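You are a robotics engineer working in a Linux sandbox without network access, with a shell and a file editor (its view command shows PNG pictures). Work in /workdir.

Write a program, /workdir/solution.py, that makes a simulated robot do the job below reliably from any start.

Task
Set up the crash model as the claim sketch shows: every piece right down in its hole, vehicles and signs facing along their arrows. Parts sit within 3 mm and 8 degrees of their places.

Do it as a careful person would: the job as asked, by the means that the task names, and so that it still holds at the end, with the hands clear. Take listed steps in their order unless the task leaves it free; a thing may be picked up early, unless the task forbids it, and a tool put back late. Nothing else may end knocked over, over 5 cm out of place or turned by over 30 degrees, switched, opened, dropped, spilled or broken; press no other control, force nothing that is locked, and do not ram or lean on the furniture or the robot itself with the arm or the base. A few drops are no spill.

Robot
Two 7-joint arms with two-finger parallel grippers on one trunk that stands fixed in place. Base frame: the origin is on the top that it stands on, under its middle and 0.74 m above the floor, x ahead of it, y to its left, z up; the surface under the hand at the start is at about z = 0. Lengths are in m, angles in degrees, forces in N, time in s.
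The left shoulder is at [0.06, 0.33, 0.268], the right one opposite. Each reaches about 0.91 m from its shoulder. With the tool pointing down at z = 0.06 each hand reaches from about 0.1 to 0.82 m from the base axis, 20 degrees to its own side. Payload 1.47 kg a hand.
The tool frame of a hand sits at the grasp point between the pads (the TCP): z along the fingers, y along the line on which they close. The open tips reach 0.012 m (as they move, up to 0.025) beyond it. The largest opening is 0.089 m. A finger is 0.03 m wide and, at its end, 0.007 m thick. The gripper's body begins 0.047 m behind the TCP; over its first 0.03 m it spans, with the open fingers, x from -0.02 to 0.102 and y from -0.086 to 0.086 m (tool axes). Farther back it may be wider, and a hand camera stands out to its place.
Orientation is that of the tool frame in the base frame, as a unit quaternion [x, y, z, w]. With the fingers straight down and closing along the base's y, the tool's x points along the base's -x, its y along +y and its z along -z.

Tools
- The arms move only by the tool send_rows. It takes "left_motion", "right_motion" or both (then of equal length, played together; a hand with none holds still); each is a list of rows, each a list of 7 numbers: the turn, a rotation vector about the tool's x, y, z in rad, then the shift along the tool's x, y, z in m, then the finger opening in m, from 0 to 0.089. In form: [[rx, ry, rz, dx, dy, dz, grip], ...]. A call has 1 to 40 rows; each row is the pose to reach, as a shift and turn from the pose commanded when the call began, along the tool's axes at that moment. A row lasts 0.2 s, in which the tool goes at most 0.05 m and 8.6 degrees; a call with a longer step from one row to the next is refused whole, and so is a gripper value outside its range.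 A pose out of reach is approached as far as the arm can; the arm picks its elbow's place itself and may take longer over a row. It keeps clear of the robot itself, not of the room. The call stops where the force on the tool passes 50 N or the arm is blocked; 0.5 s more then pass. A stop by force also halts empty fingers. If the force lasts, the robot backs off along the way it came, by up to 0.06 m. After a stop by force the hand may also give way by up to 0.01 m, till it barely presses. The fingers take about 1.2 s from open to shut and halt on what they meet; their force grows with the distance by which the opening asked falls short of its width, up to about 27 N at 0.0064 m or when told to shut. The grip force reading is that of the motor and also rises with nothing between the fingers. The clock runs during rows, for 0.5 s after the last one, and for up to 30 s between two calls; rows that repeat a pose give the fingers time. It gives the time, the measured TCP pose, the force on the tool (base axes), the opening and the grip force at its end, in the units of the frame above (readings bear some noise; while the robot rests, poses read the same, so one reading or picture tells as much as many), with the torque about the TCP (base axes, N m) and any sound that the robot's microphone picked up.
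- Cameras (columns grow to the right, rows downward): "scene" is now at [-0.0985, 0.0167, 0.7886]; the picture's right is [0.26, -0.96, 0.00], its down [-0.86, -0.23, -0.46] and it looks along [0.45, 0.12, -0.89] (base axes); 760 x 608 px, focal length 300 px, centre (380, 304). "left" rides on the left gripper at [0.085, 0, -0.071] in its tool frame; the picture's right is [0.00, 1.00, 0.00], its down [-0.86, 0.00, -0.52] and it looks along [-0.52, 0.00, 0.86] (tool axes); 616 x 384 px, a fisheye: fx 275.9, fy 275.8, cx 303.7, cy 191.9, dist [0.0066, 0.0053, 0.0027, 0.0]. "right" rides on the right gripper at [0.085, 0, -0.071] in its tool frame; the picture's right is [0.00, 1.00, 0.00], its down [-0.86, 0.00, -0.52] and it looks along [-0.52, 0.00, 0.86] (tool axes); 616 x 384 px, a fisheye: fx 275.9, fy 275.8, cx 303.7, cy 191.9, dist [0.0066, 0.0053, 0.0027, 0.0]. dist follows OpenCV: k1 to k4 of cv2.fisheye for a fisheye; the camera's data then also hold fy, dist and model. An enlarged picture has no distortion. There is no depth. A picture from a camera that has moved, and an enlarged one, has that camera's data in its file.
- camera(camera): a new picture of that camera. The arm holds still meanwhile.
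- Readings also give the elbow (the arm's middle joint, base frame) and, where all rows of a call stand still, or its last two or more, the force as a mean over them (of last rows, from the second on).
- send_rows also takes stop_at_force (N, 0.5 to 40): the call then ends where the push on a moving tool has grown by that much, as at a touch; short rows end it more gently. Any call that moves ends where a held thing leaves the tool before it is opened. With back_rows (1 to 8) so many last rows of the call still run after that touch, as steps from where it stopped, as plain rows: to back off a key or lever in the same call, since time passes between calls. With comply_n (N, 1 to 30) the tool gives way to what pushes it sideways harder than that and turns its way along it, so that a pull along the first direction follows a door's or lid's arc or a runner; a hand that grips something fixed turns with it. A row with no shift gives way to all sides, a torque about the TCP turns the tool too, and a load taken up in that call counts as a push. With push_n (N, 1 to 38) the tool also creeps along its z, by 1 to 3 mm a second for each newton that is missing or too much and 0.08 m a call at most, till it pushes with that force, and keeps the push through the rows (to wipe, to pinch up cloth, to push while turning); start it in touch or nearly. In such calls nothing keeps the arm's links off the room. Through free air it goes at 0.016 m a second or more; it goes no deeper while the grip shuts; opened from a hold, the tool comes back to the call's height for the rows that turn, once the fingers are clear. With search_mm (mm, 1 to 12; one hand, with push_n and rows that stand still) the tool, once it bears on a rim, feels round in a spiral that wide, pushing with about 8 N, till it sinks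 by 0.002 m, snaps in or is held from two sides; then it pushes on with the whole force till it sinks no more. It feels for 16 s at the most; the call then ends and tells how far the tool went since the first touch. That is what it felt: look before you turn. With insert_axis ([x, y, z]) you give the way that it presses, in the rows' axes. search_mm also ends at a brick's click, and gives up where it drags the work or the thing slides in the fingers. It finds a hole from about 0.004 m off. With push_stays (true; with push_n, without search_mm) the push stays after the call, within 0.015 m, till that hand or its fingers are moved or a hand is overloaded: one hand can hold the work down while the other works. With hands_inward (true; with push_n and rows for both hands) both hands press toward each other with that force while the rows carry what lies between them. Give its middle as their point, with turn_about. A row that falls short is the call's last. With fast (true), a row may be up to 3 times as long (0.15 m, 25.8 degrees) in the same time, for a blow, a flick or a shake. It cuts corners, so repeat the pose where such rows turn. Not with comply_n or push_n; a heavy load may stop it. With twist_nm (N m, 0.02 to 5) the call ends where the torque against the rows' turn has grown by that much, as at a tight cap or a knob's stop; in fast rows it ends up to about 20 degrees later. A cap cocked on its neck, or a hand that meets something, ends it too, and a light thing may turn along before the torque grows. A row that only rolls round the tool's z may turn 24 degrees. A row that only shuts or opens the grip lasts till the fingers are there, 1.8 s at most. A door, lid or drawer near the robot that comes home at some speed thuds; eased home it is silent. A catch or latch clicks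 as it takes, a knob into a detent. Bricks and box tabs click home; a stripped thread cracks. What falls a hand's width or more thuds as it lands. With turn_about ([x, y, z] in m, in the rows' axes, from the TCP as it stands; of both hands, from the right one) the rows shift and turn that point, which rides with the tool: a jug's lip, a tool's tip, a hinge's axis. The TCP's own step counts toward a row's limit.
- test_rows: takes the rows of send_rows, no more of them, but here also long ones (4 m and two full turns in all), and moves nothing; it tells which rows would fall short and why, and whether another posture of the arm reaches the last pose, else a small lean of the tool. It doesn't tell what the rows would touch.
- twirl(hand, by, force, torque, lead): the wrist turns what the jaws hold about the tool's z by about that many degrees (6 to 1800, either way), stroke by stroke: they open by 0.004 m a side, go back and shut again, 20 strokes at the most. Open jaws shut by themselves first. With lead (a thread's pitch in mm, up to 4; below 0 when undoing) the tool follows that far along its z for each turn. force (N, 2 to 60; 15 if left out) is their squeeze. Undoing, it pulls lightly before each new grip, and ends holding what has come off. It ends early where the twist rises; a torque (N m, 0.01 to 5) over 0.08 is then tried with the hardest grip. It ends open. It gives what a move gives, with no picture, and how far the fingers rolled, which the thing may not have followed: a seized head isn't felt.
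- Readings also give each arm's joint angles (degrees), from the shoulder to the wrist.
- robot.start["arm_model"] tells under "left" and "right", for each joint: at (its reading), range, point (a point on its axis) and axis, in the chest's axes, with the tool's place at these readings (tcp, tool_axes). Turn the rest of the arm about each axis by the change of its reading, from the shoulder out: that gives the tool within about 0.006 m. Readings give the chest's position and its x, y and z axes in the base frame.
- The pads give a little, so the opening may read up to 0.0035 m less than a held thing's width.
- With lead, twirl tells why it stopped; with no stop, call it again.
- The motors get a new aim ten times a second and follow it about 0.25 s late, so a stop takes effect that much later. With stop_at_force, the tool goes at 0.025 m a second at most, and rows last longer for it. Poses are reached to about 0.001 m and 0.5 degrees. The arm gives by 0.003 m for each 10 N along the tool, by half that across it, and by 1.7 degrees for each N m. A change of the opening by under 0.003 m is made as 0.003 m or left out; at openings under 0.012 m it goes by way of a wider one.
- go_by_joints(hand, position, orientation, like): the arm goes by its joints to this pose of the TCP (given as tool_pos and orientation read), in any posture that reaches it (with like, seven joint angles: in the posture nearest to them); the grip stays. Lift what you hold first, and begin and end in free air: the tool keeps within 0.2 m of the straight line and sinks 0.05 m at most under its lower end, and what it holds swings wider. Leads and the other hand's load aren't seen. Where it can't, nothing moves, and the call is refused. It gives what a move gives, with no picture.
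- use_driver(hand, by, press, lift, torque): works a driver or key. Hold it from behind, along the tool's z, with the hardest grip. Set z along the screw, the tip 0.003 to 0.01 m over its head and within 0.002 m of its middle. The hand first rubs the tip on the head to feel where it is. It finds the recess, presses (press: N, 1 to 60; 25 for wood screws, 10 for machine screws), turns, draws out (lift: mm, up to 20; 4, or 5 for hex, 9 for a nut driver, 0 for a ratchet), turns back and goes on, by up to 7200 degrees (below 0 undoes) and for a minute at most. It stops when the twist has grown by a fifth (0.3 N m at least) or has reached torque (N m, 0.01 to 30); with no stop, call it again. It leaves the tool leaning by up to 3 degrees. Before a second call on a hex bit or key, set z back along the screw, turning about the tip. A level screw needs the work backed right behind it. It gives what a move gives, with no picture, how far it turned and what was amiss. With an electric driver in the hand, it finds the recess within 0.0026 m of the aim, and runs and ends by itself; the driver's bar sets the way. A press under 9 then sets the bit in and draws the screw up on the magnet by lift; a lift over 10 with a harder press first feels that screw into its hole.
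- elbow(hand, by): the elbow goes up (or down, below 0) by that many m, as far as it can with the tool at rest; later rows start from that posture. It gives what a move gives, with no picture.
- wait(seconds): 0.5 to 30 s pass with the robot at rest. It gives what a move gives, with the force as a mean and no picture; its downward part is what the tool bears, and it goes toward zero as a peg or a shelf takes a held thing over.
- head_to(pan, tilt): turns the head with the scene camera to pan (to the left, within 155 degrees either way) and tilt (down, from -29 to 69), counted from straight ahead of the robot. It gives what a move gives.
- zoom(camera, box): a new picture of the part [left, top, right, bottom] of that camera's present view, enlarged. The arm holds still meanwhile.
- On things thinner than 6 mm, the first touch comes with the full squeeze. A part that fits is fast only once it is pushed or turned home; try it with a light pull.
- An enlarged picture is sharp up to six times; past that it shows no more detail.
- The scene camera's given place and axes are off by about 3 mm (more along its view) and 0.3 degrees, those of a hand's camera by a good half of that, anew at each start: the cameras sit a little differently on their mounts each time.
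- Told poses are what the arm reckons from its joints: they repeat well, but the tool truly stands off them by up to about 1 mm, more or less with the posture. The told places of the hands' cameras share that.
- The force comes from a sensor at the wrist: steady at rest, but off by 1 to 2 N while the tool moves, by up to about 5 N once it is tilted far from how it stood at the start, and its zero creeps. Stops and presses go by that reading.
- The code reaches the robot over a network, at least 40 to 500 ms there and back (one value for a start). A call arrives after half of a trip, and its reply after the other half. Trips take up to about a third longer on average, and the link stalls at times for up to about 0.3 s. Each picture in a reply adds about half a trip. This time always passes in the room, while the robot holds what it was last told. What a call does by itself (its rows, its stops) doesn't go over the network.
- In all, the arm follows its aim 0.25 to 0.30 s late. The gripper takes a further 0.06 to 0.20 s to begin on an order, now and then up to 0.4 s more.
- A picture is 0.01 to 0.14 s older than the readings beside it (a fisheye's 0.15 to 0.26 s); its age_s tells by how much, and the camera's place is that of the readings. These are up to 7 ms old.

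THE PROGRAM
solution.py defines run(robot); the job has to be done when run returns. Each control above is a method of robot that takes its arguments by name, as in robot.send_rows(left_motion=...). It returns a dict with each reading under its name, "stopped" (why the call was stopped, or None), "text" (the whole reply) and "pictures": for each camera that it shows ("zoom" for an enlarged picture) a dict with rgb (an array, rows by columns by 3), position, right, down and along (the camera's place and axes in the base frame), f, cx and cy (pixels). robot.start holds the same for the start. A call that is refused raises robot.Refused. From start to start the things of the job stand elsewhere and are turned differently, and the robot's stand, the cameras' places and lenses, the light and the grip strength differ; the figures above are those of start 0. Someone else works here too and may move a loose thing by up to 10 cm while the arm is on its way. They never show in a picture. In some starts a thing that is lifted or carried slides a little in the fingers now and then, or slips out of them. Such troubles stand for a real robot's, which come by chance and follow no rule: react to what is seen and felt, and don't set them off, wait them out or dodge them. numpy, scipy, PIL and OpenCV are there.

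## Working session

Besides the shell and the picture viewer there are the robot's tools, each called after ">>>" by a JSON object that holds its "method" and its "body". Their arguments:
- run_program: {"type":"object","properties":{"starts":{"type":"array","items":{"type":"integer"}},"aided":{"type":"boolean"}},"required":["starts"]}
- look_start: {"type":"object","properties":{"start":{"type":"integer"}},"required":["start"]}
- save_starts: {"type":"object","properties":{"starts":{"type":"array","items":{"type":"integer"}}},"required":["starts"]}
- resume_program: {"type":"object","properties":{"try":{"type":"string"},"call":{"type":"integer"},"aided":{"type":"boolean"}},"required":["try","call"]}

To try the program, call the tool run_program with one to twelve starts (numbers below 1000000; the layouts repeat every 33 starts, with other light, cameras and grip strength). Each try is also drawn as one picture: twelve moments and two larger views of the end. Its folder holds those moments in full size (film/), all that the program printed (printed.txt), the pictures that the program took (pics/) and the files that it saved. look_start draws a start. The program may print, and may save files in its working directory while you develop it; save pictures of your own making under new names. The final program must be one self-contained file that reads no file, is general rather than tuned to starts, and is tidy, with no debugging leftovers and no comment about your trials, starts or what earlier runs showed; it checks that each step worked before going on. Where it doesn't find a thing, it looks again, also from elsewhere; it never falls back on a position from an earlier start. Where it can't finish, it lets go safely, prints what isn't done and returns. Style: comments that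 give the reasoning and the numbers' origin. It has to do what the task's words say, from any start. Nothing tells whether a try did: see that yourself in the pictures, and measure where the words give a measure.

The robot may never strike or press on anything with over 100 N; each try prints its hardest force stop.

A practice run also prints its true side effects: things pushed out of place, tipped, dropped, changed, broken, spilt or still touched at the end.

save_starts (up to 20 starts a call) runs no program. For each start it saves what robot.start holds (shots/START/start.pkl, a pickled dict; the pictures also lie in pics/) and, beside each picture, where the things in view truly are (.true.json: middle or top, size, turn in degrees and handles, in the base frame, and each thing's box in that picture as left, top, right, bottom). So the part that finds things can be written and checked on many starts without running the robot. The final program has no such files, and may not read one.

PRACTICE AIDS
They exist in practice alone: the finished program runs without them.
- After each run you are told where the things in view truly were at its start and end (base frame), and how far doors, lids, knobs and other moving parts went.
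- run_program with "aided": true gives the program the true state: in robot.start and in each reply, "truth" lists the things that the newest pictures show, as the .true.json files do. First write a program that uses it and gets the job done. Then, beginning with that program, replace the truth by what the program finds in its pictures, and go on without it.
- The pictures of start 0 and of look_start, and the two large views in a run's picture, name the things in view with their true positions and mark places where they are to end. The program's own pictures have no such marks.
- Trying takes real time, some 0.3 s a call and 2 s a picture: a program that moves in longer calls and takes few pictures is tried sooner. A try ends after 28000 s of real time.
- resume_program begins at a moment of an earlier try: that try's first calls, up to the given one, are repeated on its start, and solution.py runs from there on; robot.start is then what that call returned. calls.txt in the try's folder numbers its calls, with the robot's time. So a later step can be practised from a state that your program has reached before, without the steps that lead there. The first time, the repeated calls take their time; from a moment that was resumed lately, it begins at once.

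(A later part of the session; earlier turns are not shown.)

View /workdir/v/m.png

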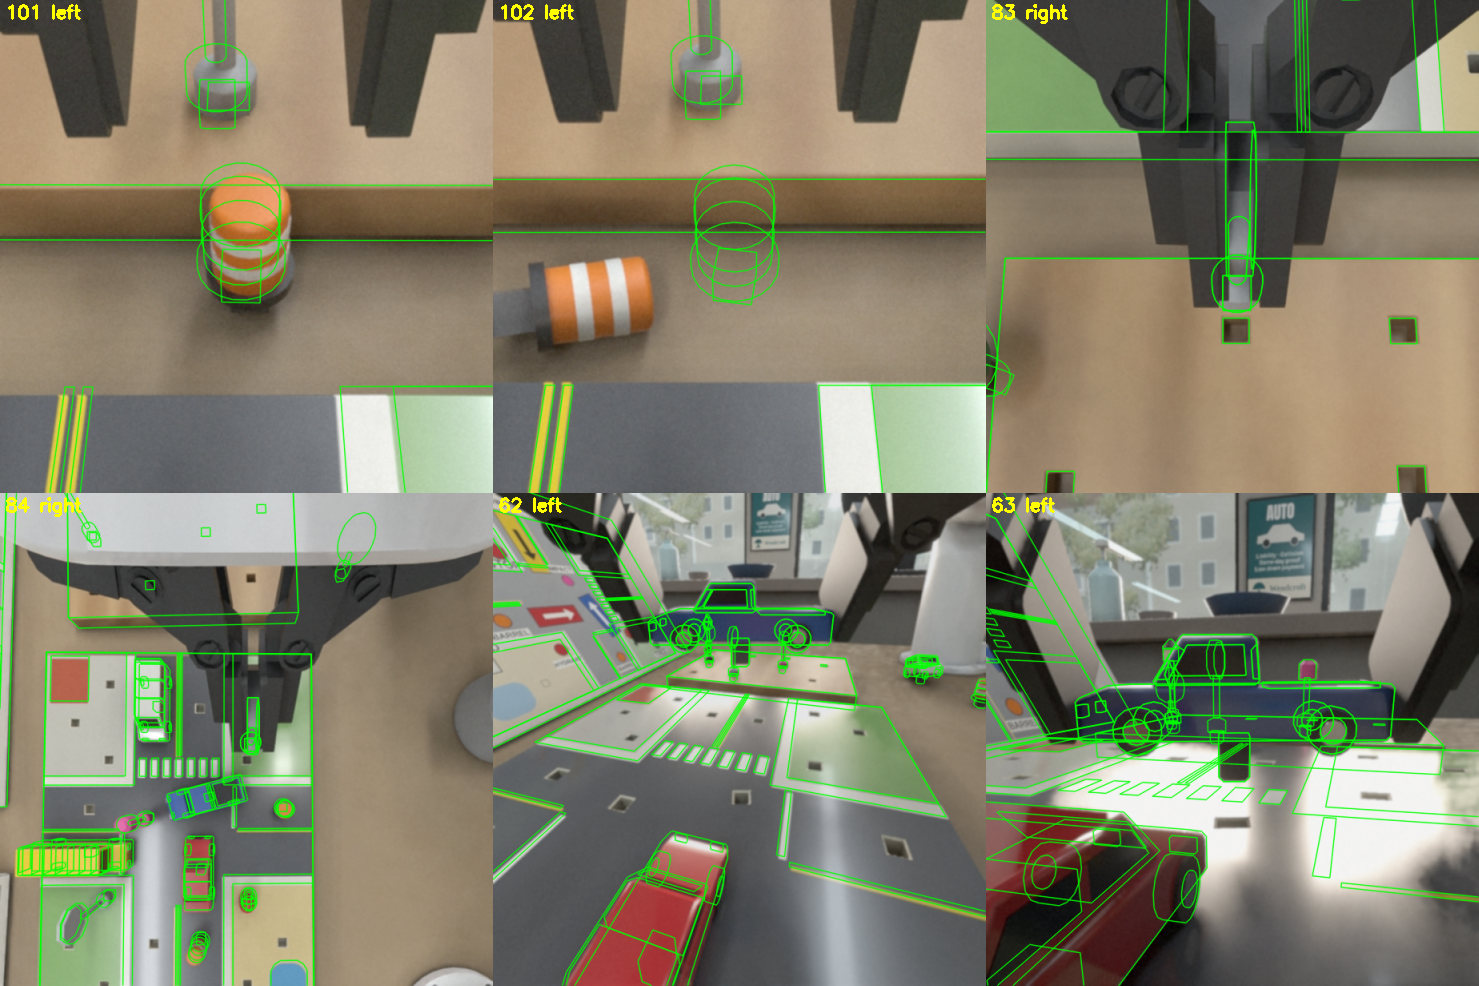

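```bash
cd /workdir; wc -l src/*.py; cat src/a_geom.py src/b_shapes.py
```

```text
   206 src/a_geom.py
   169 src/b_shapes.py
   266 src/c_vision.py
   130 src/d_find.py
   137 src/e_body.py
   348 src/f_world.py
   322 src/g_arm.py
   274 src/h_plan.py
   360 src/i_survey.py
   255 src/j_job.py
    14 src/z_run.py
  2481 total
"""Sets up the crash model as the claim sketch shows it.

Every thing of the job is known by its shape, as a union of coloured convex solids. A thing is
found by its colours and then measured by its edges. The sketch is read for the hole and the
heading of each piece. Each piece is then looked at closely, taken with a grip that also suits
its hole, measured in the fingers together with the board, eased in, and checked.

Lengths are in m and angles in rad, except in the shapes, which are in mm.
"""
import re  #dbg
from contextlib import suppress
from functools import cached_property, lru_cache, partial
from itertools import islice, product

import cv2
import numpy as np
from scipy.ndimage import gaussian_filter
from scipy.optimize import linear_sum_assignment
from scipy.spatial import ConvexHull
from scipy.spatial.transform import Rotation

cv2.setNumThreads(1)

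MM = 0.001
DEG = np.pi / 180
X, Y, Z = np.eye(3)


# ---------------------------------------------------------------- poses

def turn(vector):
    """Rotation matrix of a rotation vector (or of many)."""
    return Rotation.from_rotvec(vector).as_matrix()


def turn_of(matrix):
    """Rotation vector of a rotation matrix (or of many)."""
    return Rotation.from_matrix(matrix).as_rotvec()


def pose(rotation=np.eye(3), position=(0, 0, 0)):
    """4 x 4 pose; stacks of rotations or positions give a stack of poses."""
    rotation, position = np.asarray(rotation, float), np.asarray(position, float)
    T = np.zeros(np.broadcast_shapes(rotation.shape[:-2], position.shape[:-1]) + (4, 4))
    T[..., :3, :3], T[..., :3, 3], T[..., 3, 3] = rotation, position, 1
    return T


def inverse(T):
    back = np.swapaxes(T[..., :3, :3], -1, -2)
    return pose(back, -(back @ T[..., :3, 3:])[..., 0])


def carry(T, points):
    """Points given in the frame T, in the frame that T is given in."""
    points = np.asarray(points, float)
    shift = T[..., :3, 3] if points.ndim == 1 else T[..., None, :3, 3]
    return points @ np.swapaxes(T[..., :3, :3], -1, -2) + shift


def shifted(T, shift):
    return pose(T[..., :3, :3], T[..., :3, 3] + shift)


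def nudged(T, step, centre):
    """T turned by step[3:] about the point `centre`, then shifted by step[:3]."""
    R = turn(step[..., 3:])
    return pose(R @ T[:3, :3], R @ (T[:3, 3] - centre) + centre + step[..., :3])


def norm(v):
    return np.linalg.norm(v, axis=-1)


def unit(v):
    v = np.asarray(v, float)
    return v / np.maximum(norm(v), 1e-12)[..., None]


def angle_between(A, B):
    """Angle of the turn from pose (or rotation) A to B."""
    trace = (A[..., :3, :3] * B[..., :3, :3]).sum((-1, -2))
    return np.arccos(np.clip((trace - 1) / 2, -1, 1))


def yaw_of(T):
    return np.arctan2(T[1, 0], T[0, 0])


def frame_along(z):
    """Some rotation whose z axis is z."""
    x = unit(np.cross(X if abs(z[0]) < 0.9 else Y, z))
    return np.column_stack([x, np.cross(z, x), z])


def sphere(count):
    """Evenly spread directions (a Fibonacci spiral)."""
    k = np.arange(count) + 0.5
    z, around = 1 - 2 * k / count, k * np.pi * (3 - 5 ** 0.5)
    return np.column_stack([np.sqrt(1 - z * z) * np.cos(around), np.sqrt(1 - z * z) * np.sin(around), z])


def grid(*axes):
    return np.stack(np.meshgrid(*axes, indexing="ij"), -1).reshape(-1, len(axes))


# ---------------------------------------------------------------- shapes

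DIRECTIONS = sphere(200)


class Solid:
    """The convex hull of some points (mm), in one colour."""

    def __init__(self, colour, points):
        self.colour = COLOUR_INDEX[colour]
        self.hull = ConvexHull(np.asarray(points, float) * MM)
        self.corners = self.hull.points[self.hull.vertices]
        _, distinct = np.unique(np.round(self.hull.equations, 5) + 0.0, axis=0, return_index=True)
        self.planes = self.hull.equations[distinct].astype(np.float32)

    def enter(self, origin, rays):
        """How far along each ray the solid is entered; inf where it is missed."""
        normals = self.planes[:, :3]
        outside = normals @ np.atleast_2d(origin).astype(np.float32).T + self.planes[:, 3:]
        closing = -normals @ np.atleast_2d(rays).astype(np.float32).T
        closing[np.abs(closing) < 1e-9] = -1e-9
        t = outside / closing
        near = np.where(closing > 0, t, 0).max(0)
        far = np.where(closing < 0, t, np.inf).min(0)
        return np.where(near < far, near, np.inf)

    def edge_points(self, pitch):
        """Rows of: point on an edge, the edge's direction, the normals of its two faces."""
        hull, rows = self.hull, []
        normals = hull.equations[:, :3]
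        for face, k in product(range(len(normals)), range(3)):
            other = hull.neighbors[face, k]
            if other > face and normals[face] @ normals[other] < 0.99999:
                a, b = hull.points[np.delete(hull.simplices[face], k)]
                count = int(norm(b - a) / pitch + 0.6)
                rest = [*unit(b - a), *normals[face], *normals[other]]
                rows += [[*(a + (b - a) * (i + 0.5) / count), *rest] for i in range(count)]
        return np.array(rows).reshape(-1, 12)


class Shape:
    """A rigid thing: a list of (colour, points), and the spacing (mm) at which edges are read."""

    def __init__(self, parts, pitch=1.0):
        self.solids = [Solid(*part) for part in parts]
        self.pitch = pitch * MM
        self.colours = np.array([solid.colour for solid in self.solids] + [UNKNOWN])
        corners = np.vstack([solid.corners for solid in self.solids])
        self.corners = corners[ConvexHull(corners).vertices]
        self.centre = (corners.min(0) + corners.max(0)) / 2
        self.radius = norm(self.corners - self.centre).max()
        self.aspects = {}

    def cast(self, origin, rays):
        """Distance to the first solid along each ray, and its index (-1: none)."""
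        t = np.array([solid.enter(origin, rays) for solid in self.solids])
        nearest = t.min(0)
        return nearest, np.where(np.isfinite(nearest), t.argmin(0), -1)

    @cached_property
    def edges(self):
        rows = [solid.edge_points(self.pitch) for solid in self.solids]
        return np.vstack(rows), np.repeat(np.arange(len(rows)), [len(r) for r in rows])

    def aspect(self, index, count=120):
        """What shows from DIRECTIONS[index]: evenly spread points, their colours, the whole area."""
        if index not in self.aspects:
            frame = frame_along(DIRECTIONS[index])
            flat = self.corners @ frame
            low, high = flat.min(0), flat.max(0)
            k = np.arange(5 * count)[:, None]
            spread = (0.5 + k * [0.7548777, 0.5698403]) % 1        # the R2 low-discrepancy sequence
            start = np.column_stack([low[:2] + spread * (high - low)[:2], np.full(len(k), high[2] + MM)]) @ frame.T
            t, which = self.cast(start, -DIRECTIONS[index])
            hits = np.flatnonzero(which >= 0)
            area = np.prod((high - low)[:2]) * len(hits) / len(k)
            hits = np.resize(hits, count)
            self.aspects[index] = start[hits] - t[hits, None] * DIRECTIONS[index], self.colours[which[hits]], area
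        return self.aspects[index]


def box(xs, ys, zs):
    return grid(xs, ys, zs)


def prism(outline, ys):
    """An outline in x and z, drawn out along y."""
    return np.array([(x, y, z) for x, z in outline for y in ys], float)


def lathe(*rings, sides=20):
    """A round part about z from (radius, height) pairs."""
    around = (np.arange(sides) + 0.5) * 2 * np.pi / sides
    return np.array([(r * np.cos(a), r * np.sin(a), z) for r, z in rings for a in around])


def bevelled(points, by):
    low, high = points.min(0), points.max(0)
    core = (low + high) / 2 + (points - (low + high) / 2) * (1 - 2 * by / (high - low))
    return np.vstack([core + sign * by * axis for axis in (X, Y, Z) for sign in (1, -1)])


# ---------------------------------------------------------------- the things of the job

# Colours as the cameras show them on a well lit face.
COLOURS = {
    "red": (165, 32, 35), "blue": (32, 62, 140), "white": (200, 200, 197), "yellow": (195, 160, 25),
    "orange": (205, 92, 25), "pink": (200, 45, 125), "green": (45, 112, 52), "brown": (85, 55, 33),
    "cream": (205, 195, 140), "grey": (128, 130, 135), "peg": (62, 63, 67), "black": (28, 28, 30),
    "wood": (184, 143, 98), "desk": (122, 106, 83), "road": (76, 79, 82), "lawn": (105, 142, 84),
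    "paving": (165, 165, 156), "sand": (200, 188, 150), "brick": (150, 70, 54), "pond": (100, 150, 195),
    "paper": (195, 195, 190), "pale road": (135, 137, 142), "pale lawn": (145, 180, 135),
    "pale sand": (195, 183, 158), "pale paving": (180, 181, 180),
}
COLOUR_INDEX = {name: index for index, name in enumerate(COLOURS)}
UNKNOWN = len(COLOURS)

# All sizes are measured from close pictures. A piece's origin is where its peg's axis meets the
# board when it is right down; z is up. Vehicles point along x and signs face along x.
PEG_LENGTH = 9 * MM


def peg(top=0.0):
    return "peg", np.vstack([box((-4, 4), (-4, 4), (-7.6, top)), box((-2.8, 2.8), (-2.8, 2.8), (-9,))])


def vehicle(colour, length, waist, cabin, roof, pillars, extra=()):
    """`cabin`: x of its rear and front at the waist, then at the roof. `pillars`: x between side windows."""
    end = length / 2
    rear, front, roof_rear, roof_front = cabin
    body = [(-end, 3), (end, 3), (end, waist - 3.2), (end - 7.1, waist), (-end, waist)]
    house = [(rear, waist), (front, waist), (roof_front, roof), (roof_rear, roof)]
    parts = [peg(3), (colour, bevelled(prism(body, (-13, 13)), 0.9)),
             (colour, bevelled(prism(house, (-12.05, 12.05)), 0.9)), *extra]
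    sill, lintel = waist + 2.15, roof - 2.25

    def wall(z):
        return np.interp(z, (waist, roof), (rear, roof_rear)), np.interp(z, (waist, roof), (front, roof_front))

    for which, out in ((0, -0.2), (1, 0.2)):        # rear window and windscreen
        glass = [(wall(z)[which] + k * out, z) for z in (waist + 1.3, lintel) for k in (1, -1)]
        parts.append(("black", prism(glass, (-10, 10))))
    low, high = ([wall(z)[0] + 2, *pillars, wall(z)[1] - 1.9] for z in (sill, lintel))
    for k in range(len(pillars) + 1):
        pane = [(low[k] + 0.95, sill), (low[k + 1] - 0.95, sill), (high[k + 1] - 0.95, lintel), (high[k] + 0.95, lintel)]
        parts.append(("black", prism(pane, (-12.2, 12.2))))
    for x, side in product((-0.31 * length, 0.31 * length), (1, -1)):
        for shade, radius, ys in (("black", 5.46, (9.75, 13.8)), ("grey", 3, (13.5, 14.1))):
            disc = lathe((radius, side * ys[0]), (radius, side * ys[1]), sides=14)
            parts.append((shade, disc[:, [0, 2, 1]] + (x, 0, 5.45)))
    for side in (1, -1):
        parts.append(("cream", box((end - 1, end + 0.4), (side * 5.6, side * 10.7), (waist - 7.3, waist - 4.5))))
    return Shape(parts)


def post(colour, height, *parts):
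    return Shape([peg(), (colour, lathe((6.9, 0), (6.9, 8.1), (2.3, 10.4))), (colour, lathe((2.3, 10.3), (2.3, height))),
                  *parts])


def sign(outline, *faces):
    """A plate with this outline (y, z about its middle, 52 mm up); `faces`: (colour, share) on its front."""
    def plate(share, xs):
        return prism(np.array(outline) * share, xs)[:, [1, 0, 2]] + (0, 0, 52.1)
    print_ = [(colour, plate(share, (2.4, 2.65 + 0.05 * k))) for k, (colour, share) in enumerate(faces)]
    return post("grey", 54 + min(z for _, z in outline), ("grey", plate(1, (-2.6, 2.6))), *print_)


def hydrant():
    nozzle = lathe((2.3, -7.4), (2.3, 7.4), sides=12)
    return Shape([peg(), ("red", lathe((7.9, 0), (7.9, 2.1), (5.9, 3))), ("red", lathe((5.9, 2.5), (5.9, 17.9))),
                  ("red", lathe((5.9, 17.7), (6.9, 18.8), (4.4, 23.7), (1, 26))),
                  ("red", nozzle[:, [2, 0, 1]] + (0, 0, 13.9)), ("red", nozzle[:, [0, 2, 1]] + (0, 0, 13.9))], 0.7)


SHAPES = {
    "car": vehicle("red", 68, 13.9, (-24.1, 14.8, -17.6, 6.3), 23, (-5.5,)),
    "pickup": vehicle("blue", 74, 15.9, (-5.8, 18.8, -4.9, 12.1), 26.9, (),
                      [("black", box((-34.1, -8.1), (-10.5, 10.5), (15, 16.2)))]),
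    "van": vehicle("white", 72, 16.9, (-35.9, 25.6, -35.1, 17.4), 30, (-17.7, -0.35)),
    "bus": vehicle("yellow", 87.9, 17.95, (-43.95, 30.9, -43.7, 28.1), 33.95, np.arange(6) * 10.27 - 33.6),
    "marker": post("pink", 39, ("pink", lathe((2.3, 37.5), (6.9, 37.9), (6.9, 50), (3.9, 53)))),
    "hydrant": hydrant(),
    "barrel": Shape([peg(), ("black", lathe((9, 0), (9, 3.05))), ("orange", lathe((7.55, 3.05), (7.5, 22.1), (6.7, 23))),
                     ("white", lathe((7.77, 8.1), (7.77, 11.15))), ("white", lathe((7.77, 15.15), (7.77, 18.2)))], 0.7),
    "stop sign": sign(lathe((14.35, 0), sides=8)[:, :2], ("red", 0.9)),
    "speed sign": sign(grid((-11.1, 11.1), (-13.1, 13.1)), ("black", 0.98), ("white", 0.91)),
    "school sign": sign([(17, 0), (0, 17), (-17, 0), (0, -17)], ("black", 0.98), ("yellow", 0.9)),
    "tree": post("brown", 23, ("green", lathe((6.2, 21.6), (13.4, 26), (15.3, 31), (16.1, 38), (15.3, 45), (12.8, 51),
                                              (8.2, 56), (3.6, 59.3)))),
    "lamp": post("black", 54.2, ("cream", lathe((6.65, 54.2), (6.65, 64.3))),
                 ("black", lathe((6.8, 64.3), (6.8, 66.1), (1.2, 72)))),
}

# The board's and the sketch's map share axes: x to the right and y up on the sketch. Rows: x, y, turn.
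HOLES = [(-110, 105, 0), (-150, 70, 0), (-66, 70, 0), (-22, 88, 0), (22, 88, 0), (110, 105, 0), (72, 70, 0),
         (150, 70, 0), (12, 32, 0), (-110, 22, 0), (125, 22, 0), (-110, -22, 0), (-40, -22, 0), (33, -30, 15),
         (125, -22, 0), (-150, -70, 0), (-66, -70, 0), (-110, -105, 0), (22, -105, 0), (72, -70, 0),
         (150, -70, 0), (125, -105, 0)]
HOLE_POSES = np.array([pose(turn(Z * a * DEG), (x * MM, y * MM, 0)) for x, y, a in HOLES])
BOARD_TOP, HOLDER_TOP = 20 * MM, 18 * MM


def street_map(road, lawn, paving, sand):
    """The crossing as rectangles (colour, xs, ys, layer); a higher layer is printed over a lower."""
    patches = [(road, (-180, 180), (-135, 135), 0)]
    for ground, sx, sy in ((lawn, -1, 1), (paving, 1, 1), (sand, -1, -1), (lawn, 1, -1)):
        patches += [("white", (45.05 * sx, 180 * sx), (45.05 * sy, 135 * sy), 1),
                    (ground, (54.2 * sx, 180 * sx), (54.2 * sy, 135 * sy), 2)]
    patches += [("white", (53.9, 72.25), (y - 3.42, y + 3.42), 1) for y in np.arange(-3, 4) * 12.22]
    for s in (1, -1):
        patches += [("white", (-43.15 * s, -2.85 * s), (54.25 * s, 57.7 * s), 1),
                    ("yellow", (-0.96, 0.96), (60 * s, 135 * s), 1)]
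        patches += [("yellow", (75 * s, 180 * s), ys, 1) for ys in ((0.85, 2.5), (-2.3, -0.68))]
    return patches


def printed(patches):
    return [(colour, box(xs, ys, (-0.01, 0.01 + 0.01 * layer))) for colour, xs, ys, layer in patches]


def board_shape():
    patches = street_map("road", "lawn", "paving", "sand") + [("brick", (130.1, 176.2), (92.15, 130.3), 3)]
    pond = np.vstack([lathe((14, -0.01), (14, 0.04), sides=12) + (x, y, 0) for x in (-161, -144) for y in (-114.8, -105.6)])
    return Shape([("paper", box((-180, 180), (-135, 135), (-20, 0))), *printed(patches), ("pond", pond)], 2.5)


BOARD = board_shape()
# The holes that both holders have.
HOLDER_HOLES = np.array([(3, 95, 0), (-52, 35, 0), (57.5, 35, 0), (5, -25, 0), (57.5, -25, 0), (30, -85, 0)])
HOLDER = Shape([("brown", box((-85, 85), (-120, 120), (-18, 0))), *printed([("wood", (-85, 85), (-120, 120), 0)]),
                *printed([("brown", (x - 4.7, x + 4.7), (y - 4.7, y + 4.7), 1) for x, y, _ in HOLDER_HOLES])], 3)

# The sketch and the leaflet are A3 sheets that lean back. A stand's origin is on the desk under the
# middle of the sheet's lower edge. The map is printed at 0.9 of the board's size.
SHEET = pose(turn(X * 60 * DEG), Z * 3 * MM)
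MAP = SHEET @ pose(position=Y * 130 * MM) @ np.diag([0.9, 0.9, 1, 1])
PAPER = ("paper", carry(SHEET, box((-210, 210), (0, 299), (-2, 0)) * MM) / MM)
MAP_COLOURS = ("pale road", "pale lawn", "pale paving", "pale sand")
MAP_PRINT = [(colour, carry(MAP, points * MM) / MM) for colour, points in printed(street_map(*MAP_COLOURS))]
SKETCH, LEAFLET = Shape([PAPER, *MAP_PRINT], 4), Shape([PAPER], 4)
# Paper alone would match any white thing behind the desk; the desk before it pins it down.
LEAFLET_AND_DESK = Shape([PAPER, ("desk", box((-240, 240), (-45, 40), (-1, 0)))])


def arrow(tail, tip, head, width):
    """Shaft and head of an arrow along x."""
    return [grid((tail, tip - head), (-0.18 * width, 0.18 * width)), [(tip - head, -width / 2), (tip - head, width / 2), (tip, 0)]]


def symbol(kind):
    """How the sketch draws a kind, heading along x: points (mm on the map) and their colours."""
    disc = lathe((8.5, 0))[:, :2]
    colour, outline = {
        "car": ("red", None), "pickup": ("blue", None), "van": ("white", None), "bus": ("yellow", None),
        "marker": ("pink", disc), "hydrant": ("red", disc), "barrel": ("orange", disc), "tree": ("green", disc),
        "lamp": ("black", disc), "stop sign": ("red", lathe((11.4, 0), sides=8)[:, :2]),
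        "speed sign": ("white", grid((-8, 8), (-8, 8))), "school sign": ("yellow", [(11, 0), (0, 11), (-11, 0), (0, -11)]),
    }[kind]
    if outline is None:
        end = SHAPES[kind].corners[:, 0].max() / MM
        ink = "white" if colour in ("red", "blue") else "black"
        layers = [(colour, grid((-end, end), (-13.5, 13.5))), *((ink, part) for part in arrow(-20.3, 25.7, 12.3, 17))]
    else:
        layers = [*(("black", part) for part in arrow(0, 27, 9, 12) if "sign" in kind), (colour, outline)]
    flat = Shape([(shade, prism(part, (0, 1 + k))[:, [0, 2, 1]]) for k, (shade, part) in enumerate(layers)])
    points = grid(np.arange(-45, 46.0), np.arange(-14, 15.0), (0,)) * MM
    which = flat.cast(points + Z, -Z)[1]
    return points[which >= 0], flat.colours[which[which >= 0]]
```

```bash
cd /workdir; cat src/h_plan.py
```

```text
# ---------------------------------------------------------------- planning

STANDOFF = 0.07     # from this far back the camera sees a piece whole, past the fingertips
HOVER = 0.085       # a peg carried this high over a slab clears the tallest piece on it (72 mm)
TO_TAKE, TO_LET_GO = 6 * MM, 4 * MM     # how far each pad stands off a piece
STEEPEST = 68 * DEG     # leaning more than this, the gripper's body meets the desk
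DOWN = np.diag([-1.0, 1, -1])


class Grip:
    """Ways to hold a piece at one width with one orientation of the tool: tool poses in the piece's frame."""

    def __init__(self, poses, width, costs):
        self.poses, self.width, self.costs = poses, width, costs
        self.axes = poses[0, :3, :3]

    def turned(self, on_piece=np.eye(3), in_tool=np.eye(3)):
        return Grip(pose(on_piece) @ self.poses @ pose(in_tool), self.width, self.costs)


def pinches(kind, frame):
    """The grips that close along a frame's y axis, coming from all round it.

    The pads stop at the widest part between them. They hold well if they touch it at points that
    lie opposite each other, far apart, well within the pads and in line with the peg.
    """
    shape, landmark = SHAPES[kind], LANDMARKS[kind][1] * MM
    flat = shape.corners @ frame
    cells = grid(np.arange(-70, 71), (0,), np.arange(-75, 50)) * MM
    cells = cells[((cells >= flat.min(0) - MM) & (cells <= flat.max(0) + MM))[:, ::2].all(1)]
    bulge = np.array([0.1 - shape.cast((cells + side * 0.1 * Y) @ frame.T, -side * frame[:, 1])[0] for side in (1, -1)])
    cells, bulge = cells[np.isfinite(bulge).all(0)], np.float32(bulge[:, np.isfinite(bulge).all(0)])
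    offsets = grid(np.arange(-17.5, 18, 2.5), np.arange(-5, 23, 2.5)) * MM
    grips = []
    for angle, height in product(np.arange(0, 360, 10) * DEG, [landmark] + [landmark / 2] * (kind in SIGNS)):
        axes = frame @ turn(Y * angle)
        spots = np.float32((cells @ turn(Y * angle))[:, ::2])
        tips = np.float32(axes[2, ::2] * height + offsets)
        deep = tips[:, 1:] - spots[:, 1]
        corner = np.maximum(np.abs(spots[:, 0] - tips[:, :1]) - (PAD_WIDTH / 2 - PAD_CORNER), 0)
        inset = PAD_CORNER - np.hypot(corner, np.maximum(PAD_CORNER - deep, 0))
        stops = np.where(inset > -1.5 * MM, bulge[:, None], -1).max(2)        # a pad may land 1.5 mm off
        touch = (bulge[:, None] > stops[:, :, None] - 0.25 * MM).all(0) & (deep < PAD_LENGTH - 3 * MM)
        touch = touch * np.clip(inset / (3 * MM) - 0.33, 0, 1)
        area = touch.sum(1) + 1e-6
        middle = touch @ spots / area[:, None]
        spread = np.sqrt(np.maximum(touch @ (spots ** 2).sum(1) / area - (middle ** 2).sum(1), 0))
        contact = middle @ axes[:, ::2].T
        lever = norm(contact[:, :2]) + 0.1 * np.abs(contact[:, 2]) + 2 * MM        # side forces are about a tenth of the push
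        cost = 0.6 * lever / (spread + MM) + 12 / area + ((tips[:, 1] - middle[:, 1]) / 0.02 - 0.65) ** 2
        widths = np.round(stops.sum(0) / MM)
        usable = (area > 4) & (deep.max(1) < 0.06) & (widths < 78)        # the palm is 72 mm behind the tips
        for width in np.unique(widths[usable]):
            which = usable & (widths == width)
            tcp = np.column_stack([tips[:, 0], (stops[0] - stops[1]) / 2, tips[:, 1] - fingertip(width * MM)])
            grips.append(Grip(pose(axes, tcp[which] @ axes.T), width * MM, cost[which]))
    return grips


@lru_cache(None)
def grips_of(kind):
    if is_round(kind):
        return pinches(kind, DOWN)
    turns = [0 * Z, 90 * Z, 90 * X] if kind in VEHICLES else [yaw * Z for yaw in range(0, 180, 30)]
    grips = [grip for by in turns for grip in pinches(kind, turn(by * DEG) @ DOWN)]
    return grips + [grip.turned(in_tool=HALF_TURN[:3, :3]) for grip in grips]


def grips_for(piece):
    """A piece's grips. A round one is taken from any side, one of them with the pads level."""
    grips = grips_of(piece.kind)
    if not is_round(piece.kind):
        return grips
    axis = piece.T[:3, 2]
    level = (np.cross(Z, axis) if axis[2] < 0.95 else Y) @ piece.T[:3, :3]
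    yaws = np.arctan2(level[1], level[0]) + np.arange(0, 360, 15) * DEG
    return [grip.turned(on_piece=R) for R in about(Z, yaws) for grip in grips if (piece.T[2, :3] @ R @ grip.axes)[2] < 0]


def lean_cost(axes):
    lean = np.arccos(np.clip(-axes[..., 2, 2], -1, 1))
    return np.where(lean < STEEPEST, (lean / (45 * DEG)) ** 2, np.inf)


def crowding(obstacles, tools, opening, fine=False):
    """A cost for each tool pose that grows as the gripper nears something; endless under 1.2 mm."""
    points, margins = gripper_balls(round(opening / MM), fine)
    room = clearance(obstacles, carry(tools, points), margins, 15 * MM)
    return np.where(room > 1.2 * MM, 6 * MM / np.maximum(room, MM) - 0.4, np.inf)


def passage(obstacles, tool, width, play):
    """Crowding on the ways to and from a grip: open along the fingers, and shut straight up."""
    return max(crowding(obstacles, backed(tool, np.arange(0, STANDOFF, 0.023)), width + 2 * play, True).max(),
               crowding(obstacles, shifted(tool, np.array([[0], [0.02], [0.045]]) * Z), width, True).max())


class Plan:
    """An arm, its grip on a piece (the tool's pose in the piece's frame) and the place to put it."""

    def __init__(self, arm, piece, grip, width, place, cost):
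        self.arm, self.piece, self.grip, self.width, self.place, self.cost = arm, piece, grip, width, place, cost


class Planner:
    def __init__(self, rig):
        self.rig, self.world = rig, rig.world

    def plan(self, piece, last_resort=False):
        """The best next move for a piece, or None: to its own place or, failing that, to a stopover."""
        search, own = Search(self.rig, piece), self.own_places(piece)
        plan = search.best(own)
        if plan or not (last_resort or search.holder or (own and not self.world.ground().seated(piece.T))):
            return plan
        return self.stopover(search, [self.spare_holes(piece), *self.flat_places(piece)])

    def aside(self, piece):
        """A move that lays a held piece down, or None."""
        return self.stopover(Search(self.rig, piece), self.flat_places(piece))

    def stopover(self, search, choices):
        """A move to one of the first places from which the next move gets the piece home, or else just to the first."""
        first = None
        for places in choices:
            for _ in range(4):
                plan = search.best(places)
                if plan is None:
                    break
                if self.leads_home(plan):
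                    return plan
                first = first or plan
                places = [place for place in places if angle_between(place.T, plan.place.T) > 20 * DEG]
        return first

    def leads_home(self, plan):
        piece, now = plan.piece, plan.piece.T
        piece.T = plan.place.T
        onward = Search(self.rig, piece, afresh=True).best(self.own_places(piece), good_enough=12)
        piece.T = now
        return onward is not None

    def own_places(self, piece):
        """The places of its kind that no loose piece is in the way of."""
        return [turned for place in self.world.free_places(piece.kind) for turned in place.headings(is_round(piece.kind))
                if self.room_at(piece, place.T, loose_only=True) > 3 * MM]

    def spare_holes(self, piece):
        holes = [Place(slab, T) for slab in self.world.slabs() for T in holes_of(slab)]
        holes = [hole for hole in holes if all(norm((hole.T - place.T)[:3, 3]) > 0.03 for place in self.world.places)]
        holes = sorted(holes, key=lambda hole: -self.spot_merit(piece, hole.T[:3, 3]))[:4]
        return [place for hole in holes for place in hole.headings(True) if self.room_at(piece, place.T) > 6 * MM]

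    def flat_places(self, piece):
        return [self.free_spots(piece, R) for R in self.better_postures(piece)]

    def better_postures(self, piece):
        """Rotations to rest a piece in, on the way to upright; last, the one that it is in.

        The bus is too long to be held by its ends. From its side it gets to its wheels by way of its flat rear.
        """
        R = piece.T[:3, :3]
        if piece.kind in ("bus", "van") and R[2, 0] < 0.8 and R[2, 2] < 0.7:
            yield turn(Y * -90 * DEG)
        if piece.kind in VEHICLES and R[2, 2] < -0.5:
            yield from about(X, np.array([90, -90]) * DEG)
        rests = postures(piece.kind, False)
        yield R if is_round(piece.kind) and abs(R[2, 2]) < 0.5 else rests[np.argmax(rests[:, 2] @ R[2])]

    def room_at(self, piece, T, loose_only=False):
        """How near a piece would come to the others when it is lowered into that pose."""
        others = [other for other in self.world.pieces if other is not piece and not (loose_only and other.place)]
        skin = carry(T, np.vstack([piece.shape.corners, piece.shape.edges[0][::5, :3]]))
        return clearance(self.world.blocks(others), skin + np.array([0, 0.02, 0.04])[:, None, None] * Z).min()

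    def spot_merit(self, piece, points):
        """A good spot to put something down for a moment has room round it and is in easy reach."""
        tall = self.world.blocks([self.world.sketch, self.world.leaflet, *self.world.pieces], piece) + TRUNK_BLOCKS
        return clearance(tall, points[..., None, :] + 0.03 * Z, enough=0.15) - 0.1 * norm(points - (0.3, 0, 0))

    def free_spots(self, piece, R):
        """Places on level ground for a piece in that posture. Its top is not to point away from the robot."""
        ground, shape = self.world.ground(), piece.shape
        points = grid(np.arange(0.12, 0.48, 0.02), self.world.middle + np.arange(-0.52, 0.53, 0.02), (0,))
        around = ground.height(points[:, None] + (shape.radius + 0.02) * about(Z, np.arange(12) * 30 * DEG)[:, 0])
        points = (points + around[:, :1] * Z)[np.ptp(around, axis=1) == 0]
        merit, places = self.spot_merit(piece, points), []
        for _ in range(3):
            point = points[np.argmax(merit)]
            merit[norm(points - point) < 0.09] = -np.inf
            for rotation in about(Z, np.arange(0, 360, 30) * DEG) @ R:
                T = pose(rotation, point - rotation @ shape.centre * (1, 1, 0) - Z * (shape.corners @ rotation[2]).min())
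                if rotation[0, 2] < 0.3 and self.room_at(piece, T) > 0.01:
                    places.append(Place(None, T))
        return places


class Search:
    """Finds the cheapest grip, arm and place for a piece. The dear checks are only made where they could matter."""

    def __init__(self, rig, piece, afresh=False):
        holder = next((arm for arm in rig.arms.values() if arm.load is piece and not afresh), None)
        grips = [Grip(inverse(holder.held)[None], holder.gap, np.zeros(1))] if holder else grips_for(piece)
        self.piece, self.holder, self.arms = piece, holder, [holder] if holder else list(rig.arms.values())
        self.obstacles = rig.world.obstacles([piece]) + TRUNK_BLOCKS
        axes = np.array([grip.axes for grip in grips])
        first = np.array([grip.costs.min() for grip in grips])
        self.extra = np.zeros(len(grips))
        if not holder:
            self.extra += lean_cost(piece.T[:3, :3] @ axes) + self.sight_cost(axes)
            # What has failed is not tried again in just the same way.
            self.extra += 0.5 * min(piece.failures, 3) * np.sin(5 * (piece.T[:3, :3] @ axes)[:, :, 0].sum(1) + 2 * piece.failures) ** 2
        keep = np.isfinite(self.extra)
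        self.grips = [grip for grip, kept in zip(grips, keep) if kept]
        self.axes, self.first, self.extra = axes[keep], first[keep], self.extra[keep]
        self.taking, self.reaching = lru_cache(None)(self.taking), lru_cache(None)(self.reaching)

    def sight_cost(self, axes):
        """Only its square peg tells how a round piece is turned. That shows when the camera is well off its axis."""
        if not is_round(self.piece.kind):
            return 0
        sight = axes @ unit(Z * 0.04 - CAMERA[:3, 3])
        return (np.maximum(55 * DEG - np.arccos(-sight[:, 2]), 0) / (15 * DEG)) ** 2

    def taking(self, g):
        grip = self.grips[g]
        if self.holder:
            return grip.costs
        return grip.costs + crowding(self.obstacles, self.piece.T @ grip.poses, grip.width + 2 * TO_TAKE)

    def reaching(self, arm, g):
        """The cost of an arm's posture at a grip, and of the way there."""
        if self.holder:
            return 0.0
        grip = self.grips[g]
        tool = self.piece.T @ grip.poses[np.argmin(self.taking(g))]
        detour = 0.7 * (not arm.other.parked) + 1.5 * (not are_near(arm.aim, backed(tool, STANDOFF)))
        return self.posture_cost(arm, tool, backed(tool, STANDOFF)) + detour

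    def posture_cost(self, arm, *tools):
        cost = 0.0
        for tool in tools:
            cost = max(cost, 0.5 * arm.posture(tool, self.obstacles)[1]) if np.isfinite(cost) else cost
        return cost

    def best(self, places, good_enough=0.0):
        best = Plan(None, None, None, None, None, np.inf)
        if not places or not self.grips:
            return None
        known = self.extra + lean_cost(np.array([place.T[:3, :3] for place in places])[:, None] @ self.axes)
        hope = known + self.first
        for p, g in zip(*np.unravel_index(np.argsort(hope, None), hope.shape)):
            if not max(hope[p, g], good_enough) < best.cost:
                break
            grip, place, costs = self.grips[g], places[p], known[p, g] + self.taking(g)
            open_ = np.flatnonzero(costs < best.cost)
            if not len(open_) or min(self.reaching(arm, g) for arm in self.arms) + costs.min() >= best.cost:
                continue
            costs = costs[open_] + crowding(self.obstacles, place.T @ grip.poses[open_], grip.width + 2 * TO_LET_GO)
            for k in open_[np.argsort(costs)][:3 * (costs.min() < best.cost)]:
                put = place.T @ grip.poses[k]
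                cost = known[p, g] + grip.costs[k] + passage(self.obstacles, put, grip.width, TO_LET_GO)
                if not self.holder and cost < best.cost:
                    cost += passage(self.obstacles, self.piece.T @ grip.poses[k], grip.width, TO_TAKE)
                for arm in self.arms:
                    total = cost + self.reaching(arm, g)
                    if total < best.cost:
                        total += self.posture_cost(arm, put, shifted(put, Z * HOVER), backed(put, STANDOFF))
                    if total < best.cost:
                        best = Plan(arm, self.piece, grip.poses[k], grip.width, place, total)
                if np.isfinite(cost):
                    break
        return best if best.arm else None
```

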